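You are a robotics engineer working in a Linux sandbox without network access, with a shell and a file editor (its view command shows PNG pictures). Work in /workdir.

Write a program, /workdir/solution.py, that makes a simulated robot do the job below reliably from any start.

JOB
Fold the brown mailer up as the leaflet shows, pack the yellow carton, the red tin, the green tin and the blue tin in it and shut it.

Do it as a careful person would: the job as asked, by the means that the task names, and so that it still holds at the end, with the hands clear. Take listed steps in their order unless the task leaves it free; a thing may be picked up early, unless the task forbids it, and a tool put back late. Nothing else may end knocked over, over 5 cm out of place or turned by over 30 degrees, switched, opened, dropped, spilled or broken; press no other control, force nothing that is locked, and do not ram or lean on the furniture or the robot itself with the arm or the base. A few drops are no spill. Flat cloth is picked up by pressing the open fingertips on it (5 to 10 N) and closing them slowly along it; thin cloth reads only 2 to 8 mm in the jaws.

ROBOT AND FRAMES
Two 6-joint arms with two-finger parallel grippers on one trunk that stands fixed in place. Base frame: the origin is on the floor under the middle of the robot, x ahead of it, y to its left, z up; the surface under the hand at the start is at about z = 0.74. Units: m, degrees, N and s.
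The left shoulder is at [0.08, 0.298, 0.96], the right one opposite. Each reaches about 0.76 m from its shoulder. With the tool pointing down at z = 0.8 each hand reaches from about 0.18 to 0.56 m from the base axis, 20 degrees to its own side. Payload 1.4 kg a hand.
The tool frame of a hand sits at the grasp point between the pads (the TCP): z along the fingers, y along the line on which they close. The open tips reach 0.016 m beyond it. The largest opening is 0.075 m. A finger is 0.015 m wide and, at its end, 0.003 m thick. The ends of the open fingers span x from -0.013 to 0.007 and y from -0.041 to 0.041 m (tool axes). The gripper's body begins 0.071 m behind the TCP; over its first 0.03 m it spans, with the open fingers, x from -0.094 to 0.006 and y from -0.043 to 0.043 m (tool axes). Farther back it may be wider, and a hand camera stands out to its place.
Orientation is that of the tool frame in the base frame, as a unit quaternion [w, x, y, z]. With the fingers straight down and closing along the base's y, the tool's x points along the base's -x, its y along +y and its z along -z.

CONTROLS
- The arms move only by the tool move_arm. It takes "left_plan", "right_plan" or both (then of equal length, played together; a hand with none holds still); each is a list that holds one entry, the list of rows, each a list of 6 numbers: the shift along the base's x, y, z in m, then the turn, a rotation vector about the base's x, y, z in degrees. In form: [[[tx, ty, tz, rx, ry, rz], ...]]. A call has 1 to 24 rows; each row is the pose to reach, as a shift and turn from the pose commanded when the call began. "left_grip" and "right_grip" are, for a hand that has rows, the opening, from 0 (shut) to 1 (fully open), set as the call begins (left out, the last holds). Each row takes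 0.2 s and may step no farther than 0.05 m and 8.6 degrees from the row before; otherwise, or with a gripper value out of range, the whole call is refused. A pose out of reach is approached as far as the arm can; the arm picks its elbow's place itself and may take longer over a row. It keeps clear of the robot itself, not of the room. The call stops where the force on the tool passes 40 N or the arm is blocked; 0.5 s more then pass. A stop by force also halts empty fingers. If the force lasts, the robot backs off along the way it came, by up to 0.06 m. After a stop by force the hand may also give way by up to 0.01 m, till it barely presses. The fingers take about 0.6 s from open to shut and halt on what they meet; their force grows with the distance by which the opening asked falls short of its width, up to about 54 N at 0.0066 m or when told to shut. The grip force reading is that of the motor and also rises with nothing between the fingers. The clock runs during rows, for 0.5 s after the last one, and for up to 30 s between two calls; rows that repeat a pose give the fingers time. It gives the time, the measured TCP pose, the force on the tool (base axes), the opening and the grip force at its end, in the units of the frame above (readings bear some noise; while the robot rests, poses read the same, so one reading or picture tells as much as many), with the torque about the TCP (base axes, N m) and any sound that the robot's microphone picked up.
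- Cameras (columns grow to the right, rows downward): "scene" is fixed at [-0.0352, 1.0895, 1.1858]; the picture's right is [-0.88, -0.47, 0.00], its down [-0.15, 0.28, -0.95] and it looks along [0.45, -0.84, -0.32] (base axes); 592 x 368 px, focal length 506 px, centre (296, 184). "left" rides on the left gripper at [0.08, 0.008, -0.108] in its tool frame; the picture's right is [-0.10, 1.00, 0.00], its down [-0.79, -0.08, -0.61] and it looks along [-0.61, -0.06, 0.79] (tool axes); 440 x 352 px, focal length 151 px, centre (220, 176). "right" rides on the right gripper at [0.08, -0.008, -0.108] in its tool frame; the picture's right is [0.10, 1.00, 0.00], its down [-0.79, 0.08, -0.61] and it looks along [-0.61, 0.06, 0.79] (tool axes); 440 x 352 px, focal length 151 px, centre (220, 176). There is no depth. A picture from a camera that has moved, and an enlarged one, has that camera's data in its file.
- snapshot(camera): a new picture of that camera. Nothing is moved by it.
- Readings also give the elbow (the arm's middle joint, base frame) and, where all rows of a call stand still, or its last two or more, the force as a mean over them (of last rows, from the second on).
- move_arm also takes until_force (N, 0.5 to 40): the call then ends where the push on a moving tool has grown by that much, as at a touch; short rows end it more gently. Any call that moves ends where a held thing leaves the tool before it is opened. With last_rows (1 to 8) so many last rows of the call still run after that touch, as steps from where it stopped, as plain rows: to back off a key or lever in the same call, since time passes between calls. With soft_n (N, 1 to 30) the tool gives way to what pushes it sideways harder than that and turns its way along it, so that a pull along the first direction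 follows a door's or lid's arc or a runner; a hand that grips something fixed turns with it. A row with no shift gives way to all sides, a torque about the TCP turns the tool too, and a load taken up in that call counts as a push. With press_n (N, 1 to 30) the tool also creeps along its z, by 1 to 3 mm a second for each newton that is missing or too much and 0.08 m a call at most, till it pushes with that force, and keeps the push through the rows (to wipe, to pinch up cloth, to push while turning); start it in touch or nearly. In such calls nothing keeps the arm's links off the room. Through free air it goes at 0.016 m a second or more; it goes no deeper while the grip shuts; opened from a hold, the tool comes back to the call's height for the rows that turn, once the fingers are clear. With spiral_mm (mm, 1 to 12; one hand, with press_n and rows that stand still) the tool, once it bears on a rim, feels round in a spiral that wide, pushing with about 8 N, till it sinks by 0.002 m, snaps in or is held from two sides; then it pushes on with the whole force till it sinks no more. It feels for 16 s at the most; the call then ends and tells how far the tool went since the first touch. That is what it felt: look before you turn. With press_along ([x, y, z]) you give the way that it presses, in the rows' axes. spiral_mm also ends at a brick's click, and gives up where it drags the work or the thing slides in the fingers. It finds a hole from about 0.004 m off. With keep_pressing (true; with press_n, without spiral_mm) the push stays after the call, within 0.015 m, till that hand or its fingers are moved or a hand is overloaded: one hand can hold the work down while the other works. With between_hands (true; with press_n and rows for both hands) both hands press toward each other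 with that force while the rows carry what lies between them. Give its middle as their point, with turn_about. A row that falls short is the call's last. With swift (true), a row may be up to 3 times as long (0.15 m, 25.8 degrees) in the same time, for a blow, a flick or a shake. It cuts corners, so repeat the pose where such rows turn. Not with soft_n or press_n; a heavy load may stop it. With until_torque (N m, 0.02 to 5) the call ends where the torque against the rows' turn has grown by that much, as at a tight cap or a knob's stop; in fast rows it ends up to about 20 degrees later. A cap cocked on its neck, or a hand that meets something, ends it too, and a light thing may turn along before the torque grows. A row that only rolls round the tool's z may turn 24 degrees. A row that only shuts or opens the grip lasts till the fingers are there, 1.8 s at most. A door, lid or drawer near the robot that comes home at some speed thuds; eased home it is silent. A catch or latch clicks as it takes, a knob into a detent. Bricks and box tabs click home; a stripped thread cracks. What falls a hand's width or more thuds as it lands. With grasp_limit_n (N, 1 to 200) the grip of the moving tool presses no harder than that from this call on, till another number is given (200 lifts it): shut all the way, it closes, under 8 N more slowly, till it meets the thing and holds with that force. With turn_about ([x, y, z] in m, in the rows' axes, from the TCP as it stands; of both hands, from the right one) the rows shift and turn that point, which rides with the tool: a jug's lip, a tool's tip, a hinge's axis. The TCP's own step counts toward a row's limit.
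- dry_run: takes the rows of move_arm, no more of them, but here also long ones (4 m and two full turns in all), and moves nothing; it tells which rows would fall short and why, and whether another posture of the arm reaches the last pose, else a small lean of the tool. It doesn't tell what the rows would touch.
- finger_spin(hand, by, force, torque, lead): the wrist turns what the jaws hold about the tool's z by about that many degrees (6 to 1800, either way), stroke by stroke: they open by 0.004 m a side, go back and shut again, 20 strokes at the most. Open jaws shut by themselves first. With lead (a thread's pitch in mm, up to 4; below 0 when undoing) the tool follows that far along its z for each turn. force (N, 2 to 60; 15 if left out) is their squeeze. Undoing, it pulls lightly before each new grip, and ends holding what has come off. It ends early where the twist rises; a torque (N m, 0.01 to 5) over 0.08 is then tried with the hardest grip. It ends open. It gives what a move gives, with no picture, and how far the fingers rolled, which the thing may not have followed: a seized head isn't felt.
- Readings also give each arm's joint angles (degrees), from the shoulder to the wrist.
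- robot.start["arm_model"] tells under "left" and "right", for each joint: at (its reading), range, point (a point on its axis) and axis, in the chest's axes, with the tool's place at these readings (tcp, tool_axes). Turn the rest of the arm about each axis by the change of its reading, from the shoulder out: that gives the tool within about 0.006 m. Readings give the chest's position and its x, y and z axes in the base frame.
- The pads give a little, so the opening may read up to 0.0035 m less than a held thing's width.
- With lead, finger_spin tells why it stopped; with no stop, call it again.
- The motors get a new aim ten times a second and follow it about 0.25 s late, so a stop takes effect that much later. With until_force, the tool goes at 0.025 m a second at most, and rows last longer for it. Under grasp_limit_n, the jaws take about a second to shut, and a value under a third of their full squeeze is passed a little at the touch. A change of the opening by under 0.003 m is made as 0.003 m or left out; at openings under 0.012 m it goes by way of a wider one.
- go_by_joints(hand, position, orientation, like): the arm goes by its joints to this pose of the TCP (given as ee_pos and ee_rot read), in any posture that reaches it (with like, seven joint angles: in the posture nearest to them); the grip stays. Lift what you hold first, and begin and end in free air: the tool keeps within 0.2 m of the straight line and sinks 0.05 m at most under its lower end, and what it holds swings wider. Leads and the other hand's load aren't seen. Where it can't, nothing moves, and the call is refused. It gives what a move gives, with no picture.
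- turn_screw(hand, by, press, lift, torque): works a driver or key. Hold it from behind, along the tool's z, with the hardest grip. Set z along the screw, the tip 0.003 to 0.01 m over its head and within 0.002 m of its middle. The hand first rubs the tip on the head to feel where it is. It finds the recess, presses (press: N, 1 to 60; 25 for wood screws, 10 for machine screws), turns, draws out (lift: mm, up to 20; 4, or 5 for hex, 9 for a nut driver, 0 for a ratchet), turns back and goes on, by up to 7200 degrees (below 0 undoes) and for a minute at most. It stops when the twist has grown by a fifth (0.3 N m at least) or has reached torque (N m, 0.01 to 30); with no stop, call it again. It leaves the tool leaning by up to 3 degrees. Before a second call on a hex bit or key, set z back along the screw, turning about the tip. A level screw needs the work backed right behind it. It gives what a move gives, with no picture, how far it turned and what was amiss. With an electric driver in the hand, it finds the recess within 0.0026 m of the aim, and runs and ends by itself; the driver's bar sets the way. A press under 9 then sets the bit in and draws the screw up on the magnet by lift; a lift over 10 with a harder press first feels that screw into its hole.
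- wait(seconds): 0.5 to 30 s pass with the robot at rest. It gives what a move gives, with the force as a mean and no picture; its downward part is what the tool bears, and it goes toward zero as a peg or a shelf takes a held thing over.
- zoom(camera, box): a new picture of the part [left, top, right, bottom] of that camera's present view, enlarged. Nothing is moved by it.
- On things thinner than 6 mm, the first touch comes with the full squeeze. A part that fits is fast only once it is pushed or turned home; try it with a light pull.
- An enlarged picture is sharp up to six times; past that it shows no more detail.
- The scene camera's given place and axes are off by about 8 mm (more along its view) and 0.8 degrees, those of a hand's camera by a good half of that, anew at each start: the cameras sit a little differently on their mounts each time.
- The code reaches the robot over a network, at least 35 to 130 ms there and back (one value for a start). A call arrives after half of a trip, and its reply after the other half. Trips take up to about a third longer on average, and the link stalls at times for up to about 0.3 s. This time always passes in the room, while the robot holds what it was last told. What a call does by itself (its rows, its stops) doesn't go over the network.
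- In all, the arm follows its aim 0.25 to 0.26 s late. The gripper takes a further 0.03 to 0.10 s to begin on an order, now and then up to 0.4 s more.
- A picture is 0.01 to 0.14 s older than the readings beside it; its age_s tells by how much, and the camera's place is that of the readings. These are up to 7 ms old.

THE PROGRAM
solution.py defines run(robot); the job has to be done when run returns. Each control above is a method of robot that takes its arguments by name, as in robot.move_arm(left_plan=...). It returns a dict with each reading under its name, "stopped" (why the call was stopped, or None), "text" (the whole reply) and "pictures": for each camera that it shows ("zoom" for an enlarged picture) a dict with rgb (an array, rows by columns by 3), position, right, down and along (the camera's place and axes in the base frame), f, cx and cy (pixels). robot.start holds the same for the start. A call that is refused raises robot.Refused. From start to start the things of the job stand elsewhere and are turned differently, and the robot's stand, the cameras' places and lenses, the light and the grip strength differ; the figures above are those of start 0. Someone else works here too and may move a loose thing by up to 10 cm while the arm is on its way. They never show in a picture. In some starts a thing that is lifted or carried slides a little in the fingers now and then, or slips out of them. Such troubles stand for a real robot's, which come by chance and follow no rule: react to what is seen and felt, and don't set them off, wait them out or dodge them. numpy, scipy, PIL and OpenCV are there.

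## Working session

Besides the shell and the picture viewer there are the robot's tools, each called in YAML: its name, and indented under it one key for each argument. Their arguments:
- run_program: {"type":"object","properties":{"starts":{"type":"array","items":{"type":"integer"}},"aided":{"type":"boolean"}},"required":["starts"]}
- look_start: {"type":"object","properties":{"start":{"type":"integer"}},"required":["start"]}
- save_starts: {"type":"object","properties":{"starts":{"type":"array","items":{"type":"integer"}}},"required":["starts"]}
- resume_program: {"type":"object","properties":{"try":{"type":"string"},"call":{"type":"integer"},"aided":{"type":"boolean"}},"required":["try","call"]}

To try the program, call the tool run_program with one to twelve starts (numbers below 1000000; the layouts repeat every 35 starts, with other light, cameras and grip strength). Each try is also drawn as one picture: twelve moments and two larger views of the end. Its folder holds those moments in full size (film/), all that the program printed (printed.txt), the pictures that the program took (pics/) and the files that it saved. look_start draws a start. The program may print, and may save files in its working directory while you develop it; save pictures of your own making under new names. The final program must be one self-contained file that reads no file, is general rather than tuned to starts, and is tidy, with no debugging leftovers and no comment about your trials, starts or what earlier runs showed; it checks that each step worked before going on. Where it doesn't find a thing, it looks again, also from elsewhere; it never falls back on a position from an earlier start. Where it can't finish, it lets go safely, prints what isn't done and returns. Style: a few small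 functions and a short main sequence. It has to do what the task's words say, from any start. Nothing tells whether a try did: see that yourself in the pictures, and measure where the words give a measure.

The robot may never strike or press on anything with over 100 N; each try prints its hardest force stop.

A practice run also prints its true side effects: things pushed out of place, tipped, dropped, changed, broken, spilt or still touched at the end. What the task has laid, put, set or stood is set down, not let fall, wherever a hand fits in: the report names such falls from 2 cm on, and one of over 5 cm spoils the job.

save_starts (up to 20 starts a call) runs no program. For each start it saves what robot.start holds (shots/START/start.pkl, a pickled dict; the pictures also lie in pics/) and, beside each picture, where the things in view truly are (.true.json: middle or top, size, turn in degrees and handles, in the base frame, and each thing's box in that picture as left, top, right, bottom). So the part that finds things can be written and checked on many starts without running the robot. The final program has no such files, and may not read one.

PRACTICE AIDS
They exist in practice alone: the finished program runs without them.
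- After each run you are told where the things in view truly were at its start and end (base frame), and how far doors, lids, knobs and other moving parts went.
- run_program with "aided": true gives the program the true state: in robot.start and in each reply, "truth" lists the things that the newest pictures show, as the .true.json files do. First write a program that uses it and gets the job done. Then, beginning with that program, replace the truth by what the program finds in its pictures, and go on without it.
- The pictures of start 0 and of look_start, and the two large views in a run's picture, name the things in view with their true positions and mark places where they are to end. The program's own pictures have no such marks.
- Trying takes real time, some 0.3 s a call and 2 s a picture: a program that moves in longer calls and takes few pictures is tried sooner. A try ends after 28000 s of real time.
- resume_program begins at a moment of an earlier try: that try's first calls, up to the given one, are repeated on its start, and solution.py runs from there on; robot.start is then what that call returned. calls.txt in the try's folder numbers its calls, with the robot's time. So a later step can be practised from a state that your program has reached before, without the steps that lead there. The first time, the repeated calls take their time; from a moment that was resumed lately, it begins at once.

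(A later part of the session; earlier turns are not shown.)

```bash
cd /workdir && cat src/40_arm.py src/50_cell.py src/60_calibrate.py
```

```text
# ---------------------------------------------------------------- one arm: its true pose and the room it takes

TIP, TIP_HALF = np.array([-0.001, 0, 0.016]), np.array([0.008, 0.003, 0])
FULL_GAP = 0.075
SOFTNESS = np.array([0.12, 0.14, 0.22, 2.6, 2.8, 2.5])  # degrees that a joint gives way for each N m
MOST_LEAD = np.array([0.7, 0.8, 1.0, 4.5, 4.5, 3.0])


def finger_balls():
    """Balls (x, y, z, radius) that fill one finger, with its pad on y = 0."""
    balls = []
    for up, thick, wide in [(2, 4, 13), (6, 4, 17), (10, 4, 20), (15, 5, 25), (20, 5, 29), (26, 6, 34), (33, 8, 40),
                            (42, 12, 48), (53, 17, 60), (68, 22, 95)]:
        count = int(np.ceil((wide - thick) / max(thick, 5))) + 1
        balls += [(x, max(thick / 2 - 1, 0), 16 - up, thick / 2) for x in np.linspace(6 - thick / 2, 6 - wide + thick / 2, count)]
    return np.array(balls) / 1000


FINGER = finger_balls()
HAND = np.array([(x, y, -76, 14) for x in (-8, -32, -56, -80) for y in (-26, 0, 26)]
                + [(-44, 0, z, 31) for z in (-105, -135, -165)] + [(-80, 0, -100, 16), (90, 0, -120, 22)]
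                + [(x, 0, -120, 11) for x in (0, 20, 40, 60)]) / 1000


def hand_balls(gap):
    finger = FINGER + [0, gap / 2, 0, 0]
    return np.vstack([finger, finger * [1, -1, 1, 1], HAND])


class Arm:
    """The motors' readings of an arm, and the corrections that turn them into its true pose."""

    def __init__(self, name, start):
        self.name, self.side = name, SIDE[name]
        self.read(start)
        self.slacken()
        self.command = self.reading
        self.mount = inv(self.reading) @ stated_pose(start['pictures'][name])
        self.eye = self.mount
        self.errors = np.zeros(18)
        self.nudge = np.zeros(6)
        self.load = np.zeros((0, 4))

    def slacken(self):
        """Aim at where the arm is, with no push."""
        self.goal, self.lead, self.push, self.push_at = self.q, np.zeros(6), np.zeros(3), TIP

    def read(self, reply):
        w, x, y, z = reply[self.name + '_ee_rot']
        self.reading = pose(reply[self.name + '_ee_pos'], Rotation.from_quat([x, y, z, w]).as_matrix())
        self.q = inverse(self.side, self.reading)
        self.gap = reply[self.name + '_finger_gap']
        self.force = np.array(reply[self.name + '_wrist_force'])
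        self.torque = np.array(reply[self.name + '_wrist_torque'])

    def ends(self, errors):
        """Corrections at the shoulder and at the hand."""
        shoulder = pose([0.06, 0.3 * self.side, 0.96])
        return shoulder @ small(errors[6:12]) @ inv(shoulder), small(errors[12:]) @ self.mount @ inv(self.eye)

    def tool_at(self, q, errors=None):
        errors = self.errors if errors is None else errors
        base, hand = self.ends(errors)
        return pose(self.nudge[:3]) @ base @ forward(self.side, q + errors[:6])[0] @ hand

    def joints_for(self, tools):
        base, hand = self.ends(self.errors)
        return inverse(self.side, inv(base) @ pose(-self.nudge[:3]) @ tools @ inv(hand)) - self.errors[:6]

    @property
    def tool(self):
        return self.tool_at(self.q)

    @property
    def aim(self):
        return self.tool_at(self.goal)

    @property
    def tip(self):
        return apply(self.tool, TIP)

    @property
    def camera(self):
        return self.tool @ self.eye

    def commands(self, q):
        """Poses to ask for, so that the soft joints stand at q while the hand exerts its push."""
        points = forward(self.side, q[:, None] + np.eye(7, 6) * 0.01)[0] @ np.r_[self.push_at, 1]
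        torques = (points[:, :6, :3] - points[:, 6:, :3]) @ self.push / np.radians(0.01)
        return forward(self.side, q + self.lead + SOFTNESS * torques)[0]

    def balls(self, q, gap=None):
        """Centres and radii of balls that fill the hand and the arm at joint angles q."""
        tools, joints = self.tool_at(q), forward(self.side, q + self.errors[:6])[1]
        hand = np.vstack([hand_balls(self.gap if gap is None else gap), self.load])
        centres = [hand[:, :3] @ np.swapaxes(tools[..., :3, :3], -1, -2) + tools[..., None, :3, 3]]
        radii = [hand[:, 3]]
        for i, (count, radius) in enumerate([(4, 0.042), (7, 0.037), (2, 0.035)]):
            share = np.linspace(0 if i else 0.3, 1, count, endpoint=False)[:, None]
            centres.append(joints[..., i, None, :] * (1 - share) + joints[..., i + 1, None, :] * share)
            radii.append([radius] * count)
        motor = unit(np.cross(joints[..., 3, :] - joints[..., 2, :], arm_plane(self.side, q[..., 0])[1]))
        centres.append((joints[..., 3, :] + 0.052 * motor)[..., None, :])
        return np.concatenate(centres, -2), np.concatenate(radii + [[0.038]])


def box_distance(points, low, high):
    return np.linalg.norm(np.maximum(np.maximum(np.array(low) - points, points - np.array(high)), 0), axis=-1)


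def ball_gaps(first, second):
    """Least gap between each posture's balls and a second, fixed set of balls."""
    (centres, radii), (others, sizes) = first, second
    square = dot(centres, centres)[..., None] + dot(others, others) - 2 * centres @ others.T
    return (np.sqrt(np.maximum(square, 0)) - sizes - radii[:, None]).min((-1, -2))


def coarse(balls):
    """The same balls without most of the small ones in the fingers."""
    centres, radii = balls
    keep = (radii > 0.005) | (np.arange(len(radii)) % 4 == 0)
    return centres[..., keep, :], np.maximum(radii[keep], 0.006)


# ---------------------------------------------------------------- both arms in the room

class Cell:
    """The robot and what it knows of the table."""

    def __init__(self, robot):
        self.robot = robot
        self.arms = {name: Arm(name, robot.start) for name in SIDE}
        self.scene = View(robot.start['pictures']['scene'], doubt=(8, 0.8))
        self.mailer, self.leaflet, self.items = None, None, {}
        self.random = np.random.default_rng(0)

    def other(self, arm):
        return self.arms[OTHER[arm.name]]

    def fixed_gaps(self, balls):
        """Least gap of each posture to the robot's plate and post, the leaflet and the things on the table."""
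        centres, radii = balls
        gaps = np.minimum(box_distance(centres, (-0.08, -0.44, 0.8), (0.16, 0.44, 0.86)),
                          box_distance(centres, (-0.08, -0.03, 0.8), (-0.01, 0.03, 2))) - 0.02
        if self.leaflet is not None:
            x, y, z = np.moveaxis(apply(inv(self.leaflet), centres), -1, 0)
            face = (z * LEAFLET_LEAN - x * LEAFLET_HEIGHT) / np.hypot(LEAFLET_LEAN, LEAFLET_HEIGHT)
            gaps = np.minimum(gaps, np.max([face, -y, y - LEAFLET_WIDTH, z - LEAFLET_HEIGHT], 0) - 0.005)
        for item in self.items.values():
            gaps = np.minimum(gaps, item.distance(centres))
        return (gaps - radii).min(-1)

    def gaps(self, arm, q, gap=None):
        """Least gap of each posture to anything, the table, the mailer and the other arm included."""
        centres, radii = balls = arm.balls(q, gap)
        other = self.other(arm)
        gaps = np.minimum(centres[..., 2] - TABLE, self.mailer.clearance(centres)) - radii
        return np.min([gaps.min(-1), self.fixed_gaps(balls), ball_gaps(coarse(balls), coarse(other.balls(other.q))) - 0.01], 0)

    def play(self, postures, grip=None, **options):
        """Send each arm's postures as rows. Returns why the arms stopped early, or None."""
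        arms = list(postures)
        rows = np.stack([arm.commands(postures[arm]) for arm in arms], 1)
        steps = in_steps([[arm.command for arm in arms], *rows], 0.048, 8.3)
        if grip is not None:
            options |= {arm.name + '_grip': min(grip / FULL_GAP, 1) for arm in arms}
        for part in np.split(steps, range(24, len(steps), 24)):
            plans = {arm.name + '_plan': [[offset(arm.command, row).tolist() for row in part[:, i]]] for i, arm in enumerate(arms)}
            reply = self.robot.move_arm(**plans, **options)
            self.note(reply)
            short = [arm for arm in self.arms.values() if reply['stopped'] or f'{arm.name} hand out of reach' in reply['text']]
            for arm, last in zip(arms, part[-1]):
                arm.command, arm.goal = last, postures[arm][-1]
            for arm in short:
                arm.command = arm.reading
                if arm in arms or not arm.push.any():
                    arm.slacken()
            for arm in short:
                if arm.push.any():
                    self.play({arm: np.array([arm.goal] * 2)})
            if short:
                print('stopped:', reply['stopped'] or [line for line in reply['text'].split('\n') if 'out of reach' in line])
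                return reply['stopped'] or 'out of reach'
        return None

    def note(self, reply):
        for arm in self.arms.values():
            arm.read(reply)

    def follow_both(self, ways, pace=0.008, rest=0, **options):
        """Move tools through true poses on straight lines, by pace a row."""
        rows = in_steps([[arm.aim for arm in ways], *zip(*ways.values())], pace, min(pace * 800, 7))
        rows = np.concatenate([rows] + [rows[-1:]] * rest)
        return self.play({arm: arm.joints_for(rows[:, i]) for i, arm in enumerate(ways)}, **options)

    def follow(self, arm, tools, **options):
        return self.follow_both({arm: tools}, **options)

    def make_up(self, arm, ways=1, most=1.0):
        """Lead the soft joints by what they stay behind their aim, in these ways. Returns how far that is (m)."""
        miss = offset(arm.tool, arm.aim) * ways
        arm.lead = arm.lead + arm.joints_for(shifted(arm.tool, miss)) - arm.q
        arm.lead = arm.lead / max(np.abs(arm.lead / MOST_LEAD).max() / most, 1)
        return np.linalg.norm(miss[:3])

    def settle(self, arm, within=0.001):
        for _ in range(3):
            if distance(arm.aim, arm.tool)[0] < within:
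                break
            self.make_up(arm, most=0.6)
            self.follow(arm, [arm.aim], rest=1)

    def shove(self, arm, tools, most=1.0, **options):
        """Follow poses against a springy load. Returns why the arm stopped early, or None."""
        for tool in tools:
            why = self.follow(arm, [tool], **options)
            if why:
                return why
            self.make_up(arm, most=most)
        return None

    def route(self, arm, goal, gap=None, room=0.02):
        """Postures that lead to the goal posture clear of everything, or None."""
        start = arm.q
        near = np.minimum(self.gaps(arm, np.array([start, goal]), gap) - 0.002, room)

        def line(a, b):
            return np.linspace(a, b, int(np.abs(b - a).max() / 1.5) + 2)

        def free(a, b):
            q = line(a, b)
            need = np.min([near[i] + 0.001 * np.abs(q - end).max(1) for i, end in enumerate((start, goal))], 0)
            return all((self.gaps(arm, q[i::3], gap) >= np.minimum(need[i::3], room)).all() for i in range(min(3, len(q))))

        corners = search_route(start, goal, free, self.random)
        return corners and np.vstack([line(a, b)[1:] for a, b in zip(corners, corners[1:])])

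    def travel(self, arm, tool, grip=None, exact=False):
        """Bring the tool to a true pose through free air."""
        goal = arm.joints_for(tool)
        for _ in range(3):
            joints = self.route(arm, goal, None if grip is None else max(grip, arm.gap))
            if joints is None:
                break
            arm.slacken()
            why = self.play({arm: np.vstack([joints[2::3], goal, goal])}, grip)
            if np.max(np.divide(distance(arm.command, arm.reading), (0.008, 2.2))) > 1:
                print('resync', arm.name, distance(arm.command, arm.reading))
                arm.command = arm.reading
            elif not why:
                return self.settle(arm) if exact else None
        raise Failed(f'the {arm.name} hand finds no free way')

    def park(self, arm):
        tool = pose([0.27, 0.36 * arm.side, 0.98], rot(Y, -10) @ DOWN)
        if distance(arm.tool, tool)[0] > 0.02:
            self.travel(arm, tool)

    def look_at(self, arm, points):
        """Bring a hand's camera to a near place from which the mailer hides none of these points."""
        draw = self.random.uniform
        R = Rotation.from_euler('xyz', draw([-30, -35, -130], [30, 25, 130], (3000, 3)), degrees=True).as_matrix() @ DOWN
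        eyes = points.mean(0) + draw([-0.1, -0.1, 0.16], [0.1, 0.1, 0.28], (3000, 3))
        tools = pose(eyes - R @ arm.eye[:3, 3], R)
        joints, (right, down, ahead, _) = arm.joints_for(tools), np.moveaxis(inv(tools @ arm.eye) @ np.insert(points, 3, 1, 1).T, 1, 0)
        good = ((np.abs(right) < 1.2 * ahead) & (down > -ahead) & (down < -0.1 * ahead)).all(1) & (joint_room(joints) > 8)
        for i in sorted(np.flatnonzero(good), key=lambda i: np.linalg.norm(joints[i] - arm.q)):
            if (self.mailer.hits(eyes[i], points) > 1).all() and self.gaps(arm, joints[i:i + 1])[0] > 0.02:
                return self.travel(arm, tools[i])
        return None

    def view(self, arm, box=None, doubt=(1.5, 0.2)):
        if box is None:
            return View(self.robot.snapshot(camera=arm.name)['pictures'][arm.name], arm.camera, doubt)
        return View(self.robot.zoom(camera=arm.name, box=[int(b) for b in box])['pictures']['zoom'], arm.camera, doubt)


def search_route(start, goal, free, random):
    """Corners of a free way between two postures: two random trees grow till they meet."""
    if free(start, goal):
        return [start, goal]
    trees = [[[start]], [[goal]]]
    for turn in range(600):
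        grown, facing = trees[turn % 2], trees[1 - turn % 2]
        aim = start + random.random() * (goal - start) + random.normal(0, 1, 6) * [25, 25, 25, 25, 20, 30]
        aim = np.clip(aim - [0, 15, 0, 0, 0, 0], JOINT_RANGE[:, 0] + [5, 5, 8, 5, 20, 5], JOINT_RANGE[:, 1] - 5)
        branch = min(grown, key=lambda way: np.linalg.norm(way[-1] - aim))
        step = branch[-1] + (aim - branch[-1]) * min(1, random.choice([8, 25, 50]) / np.linalg.norm(aim - branch[-1]))
        if not free(branch[-1], step):
            continue
        grown.append(branch + [step])
        meeting = min(facing, key=lambda way: np.linalg.norm(way[-1] - step))
        if free(step, meeting[-1]):
            corners = (grown[-1] + meeting[::-1])[::1 - 2 * (turn % 2)]
            short = [0]
            while short[-1] < len(corners) - 1:
                short.append(next(j for j in range(len(corners) - 1, short[-1], -1)
                                  if j == short[-1] + 1 or free(corners[short[-1]], corners[j])))
            return [corners[i] for i in short]
    return None


# ---------------------------------------------------------------- learning where the hands truly are

FINGERTIP = np.array([0.005, 0.0394, 0.0155])
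ERROR_SIZES = np.array([2, 2, 2, 3, 3, 3, 8, 8, 8, 1, 1, 1, 8, 8, 8, 0.5, 0.5, 0.5])


def calibration_postures(cell, arm, count):
    """Postures, as unlike each other as may be, from which the hand's camera sees much of the flat blank."""
    draw = cell.random.uniform
    tools = np.array([cell.mailer.place @ pose([draw(-0.08, 0.15), draw(-0.08, 0.18) * arm.side, draw(0.1, 0.19)],
                                               rot(Y, draw(-30, 25)) @ rot(X, draw(-45, 15) * arm.side)
                                               @ rot(Z, draw(-100, 100)) @ DOWN) for _ in range(1500)])
    joints = arm.joints_for(tools)
    local = inv(tools @ arm.eye) @ cell.mailer.place @ np.c_[EDGE_POINT[~EDGE_CREASE], np.ones((~EDGE_CREASE).sum())].T
    seen = ((np.abs(local[:, 0]) < 1.3 * local[:, 2]) & (local[:, 1] > -local[:, 2]) & (local[:, 1] < 0)).mean(1)
    joints = joints[(joint_room(joints) > 8) & (joints[:, 2] > 40) & (seen > 0.4)][:200]
    joints = joints[cell.gaps(arm, joints) > 0.05]
    chosen = [joints[np.linalg.norm(joints - arm.q, axis=1).argmin()]]
    while len(chosen) < count:
        chosen.append(joints[np.linalg.norm((joints[:, None] - chosen) * [2, 1, 1, 1, 1.5, 0.6], axis=2).min(1).argmax()])
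    ordered = [chosen.pop(0)]
    while chosen:
        ordered.append(chosen.pop(int(np.abs(np.array(chosen) - ordered[-1]).max(1).argmin())))
    return ordered


def fit_arms(cell, sightings):
    """Fit both arms' errors and the blank's place to sightings (arm, joints, camera pose on the blank)."""
    arms, guess = list(cell.arms.values()), cell.mailer.place

    def place(x):
        return shifted(guess, np.r_[x[:2] / 1000, 0, 0, 0, x[2]])

    def misses(x):
        errors = dict(zip(arms, x[3:].reshape(2, -1)))
        rows = [offset(arm.tool_at(q, errors[arm]), place(x) @ camera @ inv(arm.eye)) * np.repeat([1000, 7], 3)
                for arm, q, camera in sightings]
        return np.r_[np.ravel(rows), x[:3] / 30, x[3:] / np.tile(ERROR_SIZES, 2)]

    fit = least_squares(misses, np.r_[0, 0, 0, arms[0].errors, arms[1].errors], loss='soft_l1', f_scale=2, max_nfev=12)
    for arm, errors in zip(arms, fit.x[3:].reshape(2, -1)):
        arm.errors = errors
    cell.mailer = Mailer(place(fit.x))
    return np.median(np.abs(fit.fun[:6 * len(sightings)]))


def fingertip_in(view, expected):
    """The pixel of the dark fingertip that points up in the picture near the expected pixel."""
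    grey = view.rgb.mean(2)
    finger = (np.abs(view.warmth) < 0.1) & (grey < 130)
    _, labels, stats, _ = cv2.connectedComponentsWithStats(cv2.morphologyEx(finger.astype(np.uint8), cv2.MORPH_OPEN, np.ones((3, 3))))
    bottom = labels[-2][labels[-2] > 0]
    if not len(bottom):
        return None
    rows, columns = np.nonzero(labels == np.bincount(bottom).argmax())
    top, middle = rows.min(), int(columns[rows <= rows.min() + 4].mean())
    if np.hypot(middle - expected[0], top - expected[1]) > 100 or top < 12 or not 20 < middle < grey.shape[1] - 20:
        return None
    patch = grey[top - 10:top + 12, middle - 16:middle + 17]
    bright, dark = np.median(patch[:5]), np.median(patch[-5:, 14:19])
    if bright < dark + 40:
        return None
    cover = np.clip((bright - patch) / (bright - dark) * 1.6 - 0.3, 0, 1)
    depth = cover.sum(0).max()
    end = cover[len(cover) - int(depth):][:6].sum(0)
    return np.array([middle - 16 + end @ np.arange(len(end)) / end.sum(), top + 11.5 - depth])


def find_fingertips(cell, arm):
    """Correct the camera's place on the hand by where it sees the open fingertips against the card."""
    tips, found = FINGERTIP * [[1, 1, 1], [1, -1, 1]], []
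    for tip in tips:
        local = apply(inv(arm.mount), tip)
        u, v = 151 * local[:2] / local[2] + [220, 176]
        view = cell.view(arm, [u - 40, v - 32, u + 40, v + 32])
        view.camera = arm.mount
        pixel = fingertip_in(view, view.project(tip))
        if pixel is None:
            return False
        found.append(unit(view.rays(pixel)))
    aside = [np.eye(3) - np.outer(ray, ray) for ray in found]
    arm.eye = pose(np.linalg.solve(sum(aside), sum(a @ tip for a, tip in zip(aside, tips))), arm.mount[:3, :3])
    return True


def tips_over_card(cell, arm):
    for tip in FINGERTIP * [[1, 1, 1], [1, -1, 1]]:
        around = apply(arm.tool, tip + 0.012 * np.array([X, -X, Y, -Y]))
        if np.isinf(cell.mailer.hits(arm.camera[:3, 3], around).min(1)).any():
            return False
    return True


def calibrate(cell):
    """Look at the flat blank from many postures, and so learn the errors of both arms and of the scene camera."""
    sightings = []
    for arm in cell.arms.values():
        cell.park(cell.other(arm))
        tips_found = False
        for q in calibration_postures(cell, arm, 9):
            cell.travel(arm, arm.tool_at(q), FULL_GAP)
            view = cell.view(arm, doubt=(15, 4))
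            rough = find_blank([view], angle(*cell.mailer.place[[1, 0], 0]) + np.arange(-10, 11, 2))[0]
            if fit_mailer([view], rough, slide=(0.01, 0.01)).agree > 100:
                sightings.append((arm, arm.q, inv(rough.place) @ view.camera))
                scatter = fit_arms(cell, sightings)
            if not tips_found and tips_over_card(cell, arm):
                tips_found = find_fingertips(cell, arm)
        print(arm.name, tips_found, len(sightings), scatter, arm.errors, (arm.eye - arm.mount)[:3, 3] * 1000)
    fit_mailer([cell.scene], cell.mailer, slide=(0.01, 0.01), reaches=(25, 25, 16, 8, 8, 6, 4, 3, 3))
    cell.sightings = sightings
```

```bash
cd /workdir && cat src/70_strokes.py src/75_goods.py
```

```text
# ---------------------------------------------------------------- planning strokes

def touch(R, point, normal, tip=TIP):
    """Tool poses that lay the fingertips on a surface at this point; the normal points to the fingers' side."""
    return pose(point + (np.abs(normal @ R) @ TIP_HALF)[..., None] * normal - R @ tip, R)


def choices(*families):
    """Every mix of some families of values, with its cost; a family maps values to costs."""
    for mix in itertools.product(*[family.items() for family in families]):
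        yield *[value for value, _ in mix], sum(cost for _, cost in mix)


def near(best, step, count, cost):
    """A family of values round the best one, which cost more with each step."""
    return {best + i * step: abs(i) * cost for i in range(-count, count + 1)}


class Stroke:
    """A way of one tool, with the shape that the mailer has at each of its poses."""

    def __init__(self, arm, tools, shapes, gaps, score):
        self.arm, self.tools, self.shapes, self.gaps, self.score = arm, tools, shapes, gaps, score

    def balls(self):
        balls = [coarse(self.arm.balls(q, gap)) for q, gap in zip(self.arm.joints_for(self.tools), self.gaps)]
        return [np.concatenate(part) for part in zip(*balls)]


def rank(cell, arm, ways, shapes, gap=0, touched=(), ignored=(), beside=None, count=1, depth=0.03):
    """The best of these ways (pairs of cost and poses): within reach, with room all round, and cheap.

    The last `depth` of the fingers may meet the touched panels. beside holds balls to keep clear of.
    """
    other = cell.other(arm)
    if beside is None and other.push.any():
        beside = coarse(other.balls(other.q))
    cost, tools = (np.array(column) for column in zip(*ways))
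    joints, gap = arm.joints_for(tools), np.broadcast_to(gap, len(shapes))
    reach = joint_room(joints).min(1) - np.maximum(np.abs(np.diff(joints, axis=1)).max((1, 2), initial=0) - 90, 0)
    cost = cost + np.maximum(15 - reach, 0) * 0.5
    order, strokes = [i for i in np.argsort(cost, kind='stable') if reach[i] > 3], []
    others = [name for name in PANELS if name not in touched and name not in ignored]
    for first in range(0, len(order), 40):
        keep = np.array(order[first:first + 40])
        if len(strokes) >= count and strokes[count - 1].score > 12 - cost[keep[0]]:
            break
        room = np.full(len(keep), 0.012)
        for step in np.argsort(np.arange(len(shapes)) % 3, kind='stable'):
            centres, radii = balls = arm.balls(joints[keep, step], gap[step])
            back = np.r_[np.tile(TIP[2] - FINGER[:, 2], 2), np.ones(len(radii) - 2 * len(FINGER))]
            gaps = [cell.fixed_gaps(balls), (centres[..., 2] - TABLE - radii)[:, back > 0.03].min(1) * 2,
                    (shapes[step].clearance(centres[:, back > depth], touched) - radii[back > depth]).min(1),
                    (shapes[step].clearance(centres, others) - radii).min(1)]
            if beside is not None:
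                gaps.append((ball_gaps(coarse(balls), beside) - 0.014) / 2)
            room = np.min([room] + gaps, 0)
            keep, room = keep[room > 0], room[room > 0]
            if not len(keep):
                break
        strokes += [Stroke(arm, tools[i], shapes, gap, left * 1000 - cost[i]) for i, left in zip(keep, room)]
        strokes.sort(key=lambda stroke: -stroke.score)
    return strokes[:count]


def best(strokes, what):
    if not strokes:
        raise Failed(f'no way to {what}')
    return max(strokes, key=lambda stroke: stroke.score)


def flat_panels(shapes):
    return [name for name in PANELS if all(shape.frames[name][2, 2] > 0.995 for shape in shapes)]


def hold_ways(cell, arm, strokes, spots):
    """Ways for a hand to hold the base down at one of these spots (with their costs) through the strokes, and to leave."""
    shapes = [shape for stroke in strokes for shape in stroke.shapes[::-1]]
    place, beside = shapes[0].place, [np.concatenate(part) for part in zip(*[stroke.balls() for stroke in strokes])]
    turns = list(choices(near(0, 15, 12, 0), near(0, 12, 3, 1.5)))
    R, costs = np.array([rot(Z, spin) @ rot(Y, pitch) @ DOWN for spin, pitch, _ in turns]), np.array([cost for *_, cost in turns])
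    back, holds = pose(-np.r_[np.zeros(len(shapes)), 0.04, 0.08][:, None] * Z), []
    for gap in (FULL_GAP, 0.045):
        ways = []
        for (u, v), extra in spots.items():
            tips = [u, v, 0] + np.array([1, -1])[:, None, None] * R[:, :, 1] * (gap / 2 + 0.002)
            under = [name for name in flat_panels(shapes) if PANELS[name].beyond(np.array([u, v, 0])) < 0]
            borne = (PANELS[under[0]].beyond(tips) < -0.005).all(0)
            ways += [(cost + extra + 70 * (FULL_GAP - gap), place @ tool @ back)
                     for cost, tool in zip(costs[borne], touch(R[borne], np.array([u, v, CARD]), Z))]
        holds += rank(cell, arm, ways, shapes + shapes[:1] * 2, gap, flat_panels(shapes), beside=beside, depth=0.02)
    return holds


def with_hold(cell, strokes, spots, what, steps=None):
    """The best pair of one of these strokes and a hold by the other hand, for all of it or its first steps."""
    pairs = []
    for stroke in sorted(strokes, key=lambda stroke: -stroke.score):
        if pairs and stroke.score + 6 < max(pair[0] for pair in pairs):
            break
        held = Stroke(stroke.arm, stroke.tools[:steps], stroke.shapes[:steps], stroke.gaps[:steps], 0)
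        pairs += [(stroke.score + hold.score, stroke, hold) for hold in hold_ways(cell, cell.other(stroke.arm), [held], spots)]
    if not pairs:
        raise Failed(f'no way to {what}')
    return max(pairs, key=lambda pair: pair[0])[1:]


# ---------------------------------------------------------------- plain moves on the mailer

def approach(cell, arm, tool, grip=0, way=Z):
    """Come to just short of a pose along the given way."""
    cell.travel(arm, moved(tool, 0.03 * way), grip)
    cell.follow(arm, [moved(tool, 0.008 * way)], rest=1)
    cell.settle(arm)


def press_down(cell, arm, tool, force, at=TIP):
    """From just above, press the fingertips down at this pose. Returns how much higher they rest."""
    arm.push_at, arm.push = at, -2 * Z
    cell.follow(arm, [moved(tool, -0.001 * Z)], pace=0.004, rest=1)
    arm.push = -7 * Z
    cell.follow(arm, [tool], rest=1)
    higher = apply(arm.tool, at)[2] - apply(tool, at)[2]
    for share in (0.6, 1):
        arm.push = -max(share * force, 7) * Z
        cell.follow(arm, [moved(tool, higher * Z)], rest=1)
    return higher


def hold_down(cell, hold, force=22):
    approach(cell, hold.arm, hold.tools[0], hold.gaps[0])
    press_down(cell, hold.arm, hold.tools[0], force)


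def let_go(cell, arm, way=0.025 * Z):
    arm.slacken()
    cell.follow(arm, [arm.aim, moved(arm.aim, way)], pace=0.015)


def drag(cell, goal):
    """Slide the blank to a place with one fingertip pressed on each side panel."""
    start, shapes = cell.mailer.place, [Mailer(blend(cell.mailer.place, goal, t), cell.mailer.angles) for t in np.linspace(0, 1, 7)]
    strokes = {}
    for arm in cell.arms.values():
        ways = [(cost, [shape.place @ touch(leaning(lean, toward, spin), np.array([u, v * arm.side, CARD]), Z) for shape in shapes])
                for u, v, lean, toward, spin, cost in choices(near(0, 0.04, 1, 2), near(0.135, 0.06, 1, 2), {0: 0, 15: 3},
                                                              near(0, 90, 2, 0), near(0, 30, 5, 0))]
        beside = next(iter(strokes.values())).balls() if strokes else None
        strokes[arm] = best(rank(cell, arm, ways, shapes, touched=flat_panels(shapes), beside=beside, depth=0.02), 'slide the blank')
    cell.park(cell.arms['right'])
    for arm, stroke in strokes.items():
        approach(cell, arm, stroke.tools[0])
    for arm, stroke in strokes.items():
        stroke.tools = moved(stroke.tools, press_down(cell, arm, stroke.tools[0], 9) * Z)
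    for steps in ([1, 2], [3, 4], [5, 6], [6]):
        for arm, stroke in strokes.items():
            arm.push = -9 * Z + 3 * unit(apply(stroke.tools[-1], TIP) - apply(stroke.tools[0], TIP))
        cell.follow_both({arm: stroke.tools[steps] for arm, stroke in strokes.items()})
        for arm in strokes:
            cell.make_up(arm, [1, 1, 0, 1, 1, 1])
    for arm in strokes:
        arm.slacken()
    cell.follow_both({arm: [arm.aim, moved(arm.aim, 0.03 * Z)] for arm in strokes}, pace=0.015)
    cell.mailer = shapes[-1]


# ---------------------------------------------------------------- moving the goods

PAD = np.array([-0.001, 0, 0.008])
LOOKOUTS = np.array([(0.32, 0.1, 1.0), (0.3, 0.5, 1.0), (0.45, 0.25, 1.0)])
PACKED = {'yellow carton': (0.002, -0.056), 'red tin': (-0.022, 0.052), 'green tin': (0.029, 0.031), 'blue tin': (-0.013, -0.005)}


def locate(cell, name, first=None):
    """Find an item in a hand's picture; failing that, look from other places."""
    arms = sorted(cell.arms.values(), key=lambda arm: arm is not first)
    for arm, lookout in [(arm, None) for arm in arms] + [(arm, at) for at in LOOKOUTS for arm in arms]:
        if lookout is not None:
            cell.park(cell.other(arm))
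            cell.travel(arm, pose(lookout * [1, arm.side, 1], rot(Y, 20) @ DOWN), FULL_GAP)
        item, miss = find_item(cell.view(arm), name)
        if miss < 0.004:
            cell.items[name] = item
            return item
    raise Failed(f'the {name} is nowhere to be seen')


def grasp_ways(cell, arm, item, hold, places, gap, rolls=(0,)):
    """The best way down to the item at one of these places (pairs of cost and pose), however it may be turned there."""
    spins, ways = pose(R=[rot(Z, spin) for spin in range(0, 360, 15 if item.round else 180)]), []
    for roll in rolls:
        tipped = turn_about(-np.sign(roll) * item.size[1] / 2 * Y, X, roll) @ hold
        ways += [(cost + abs(roll) / 4, [moved(tool, rise * Z) for rise in (0.075, 0.04, 0)])
                 for cost, place in places for tool in place @ spins @ tipped]
    return rank(cell, arm, ways, [cell.mailer] * 3, gap, ignored=flat_panels([cell.mailer]))


def plan_move(cell, name, targets):
    """The strokes that take an item and that put it at one of the targets."""
    item, plans = cell.items.pop(name), []
    for pitch, cost in {0: 0, -12: 0.2, -24: 0.5, -33: 1, -42: 1.5, 12: 1, 24: 2}.items():
        R = rot(Y, pitch) @ DOWN
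        hold = pose((0.014 + abs(pitch) / 18000) * Z - R @ PAD, R)
        for arm in cell.arms.values():
            if not plans or max(plan[0] for plan in plans) < 23.5 - cost:
                plans += [(take.score + put.score - cost, take, put)
                          for take in grasp_ways(cell, arm, item, hold, [(0, item.place)], item.size[1] + 0.02)
                          for put in grasp_ways(cell, arm, item, hold, targets, item.size[1] + 0.006, (0, -7, 7, -14, 14))]
    cell.items[name] = item
    if not plans:
        raise Failed(f'no way to move the {name}')
    return max(plans, key=lambda plan: plan[0])[1:]


def lower(cell, arm, tool):
    """Come straight down to a pose. Tells whether the hand got there."""
    cell.follow(arm, [moved(tool, 0.026 * Z)], pace=0.012, rest=1)
    cell.settle(arm)
    why = cell.follow(arm, [moved(tool, 0.006 * Z)], pace=0.006, rest=1)
    if why or distance(arm.tool, arm.aim)[0] > 0.007:
        return False
    cell.make_up(arm, most=0.5)
    return not cell.follow(arm, [tool], pace=0.004, rest=1)


def take_item(cell, name, targets):
    """Grasp an item where it now lies and lift it. Returns the stroke that puts it down, or None if that failed."""
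    take, put = plan_move(cell, name, targets)
    arm, planned = take.arm, cell.items[name]
    cell.park(cell.other(arm))
    cell.travel(arm, take.tools[0], planned.size[1] + 0.022)
    cell.follow(arm, take.tools[1:2], pace=0.012, rest=1)
    item = locate(cell, name, arm)
    turn = 0 if item.round else (distance_on_table(planned.place, item.place)[1] + 90) % 180 - 90
    print('  seen', name, arm.name, take.score, put.score, xyyaw(planned.place), xyyaw(item.place))
    if distance(planned.place, item.place)[0] > 0.012 or abs(turn) > 10:
        return None
    tool = pose(item.place[:3, 3], rot(Z, turn)) @ moved(take.tools[2], -planned.place[:3, 3])
    cell.follow(arm, [moved(tool, 0.04 * Z)])
    if lower(cell, arm, tool):
        cell.follow(arm, [tool], grip=0, rest=5, grasp_limit_n=20)
        print('  gap', arm.gap, offset(tool, arm.tool) * 1000)
        if holds(arm, item):
            del cell.items[name]
            arm.load = np.array([[*apply(inv(tool) @ item.place, item.size * [x, 0, 0.5]), 0.022] for x in (-0.25, 0.25)])
            cell.follow(arm, [moved(tool, 0.075 * Z)], pace=0.012)
            return put
    release(cell, arm, item)
    return None


def holds(arm, item):
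    return abs(arm.gap - item.size[1] + 0.001) < 0.004


def release(cell, arm, item):
    cell.follow(arm, [arm.aim], grip=item.size[1] + 0.007, rest=3, grasp_limit_n=200)
    arm.load = np.zeros((0, 4))
    cell.follow(arm, [moved(arm.aim, 0.075 * Z)], pace=0.012)


def move_item(cell, name, targets):
    """Bring an item to one of the targets, and see that it got there."""
    for _ in range(8):
        item = cell.items[name]
        put = take_item(cell, name, targets)
        if put:
            cell.travel(put.arm, put.tools[0])
            print('  lower', holds(put.arm, item) and lower(cell, put.arm, moved(put.tools[2], -0.001 * Z)), put.arm.force)
            release(cell, put.arm, item)
            cell.look_at(put.arm, apply(put.tools[2], PAD) + np.c_[0.036 * COMPASS, np.zeros(len(COMPASS))])
            item = locate(cell, name, put.arm)
            print('  put', min(distance(item.place, place)[0] for _, place in targets))
            if min(distance(item.place, place)[0] for _, place in targets) < 0.012:
                return
    raise Failed(f'the {name} could not be put in its place')
```

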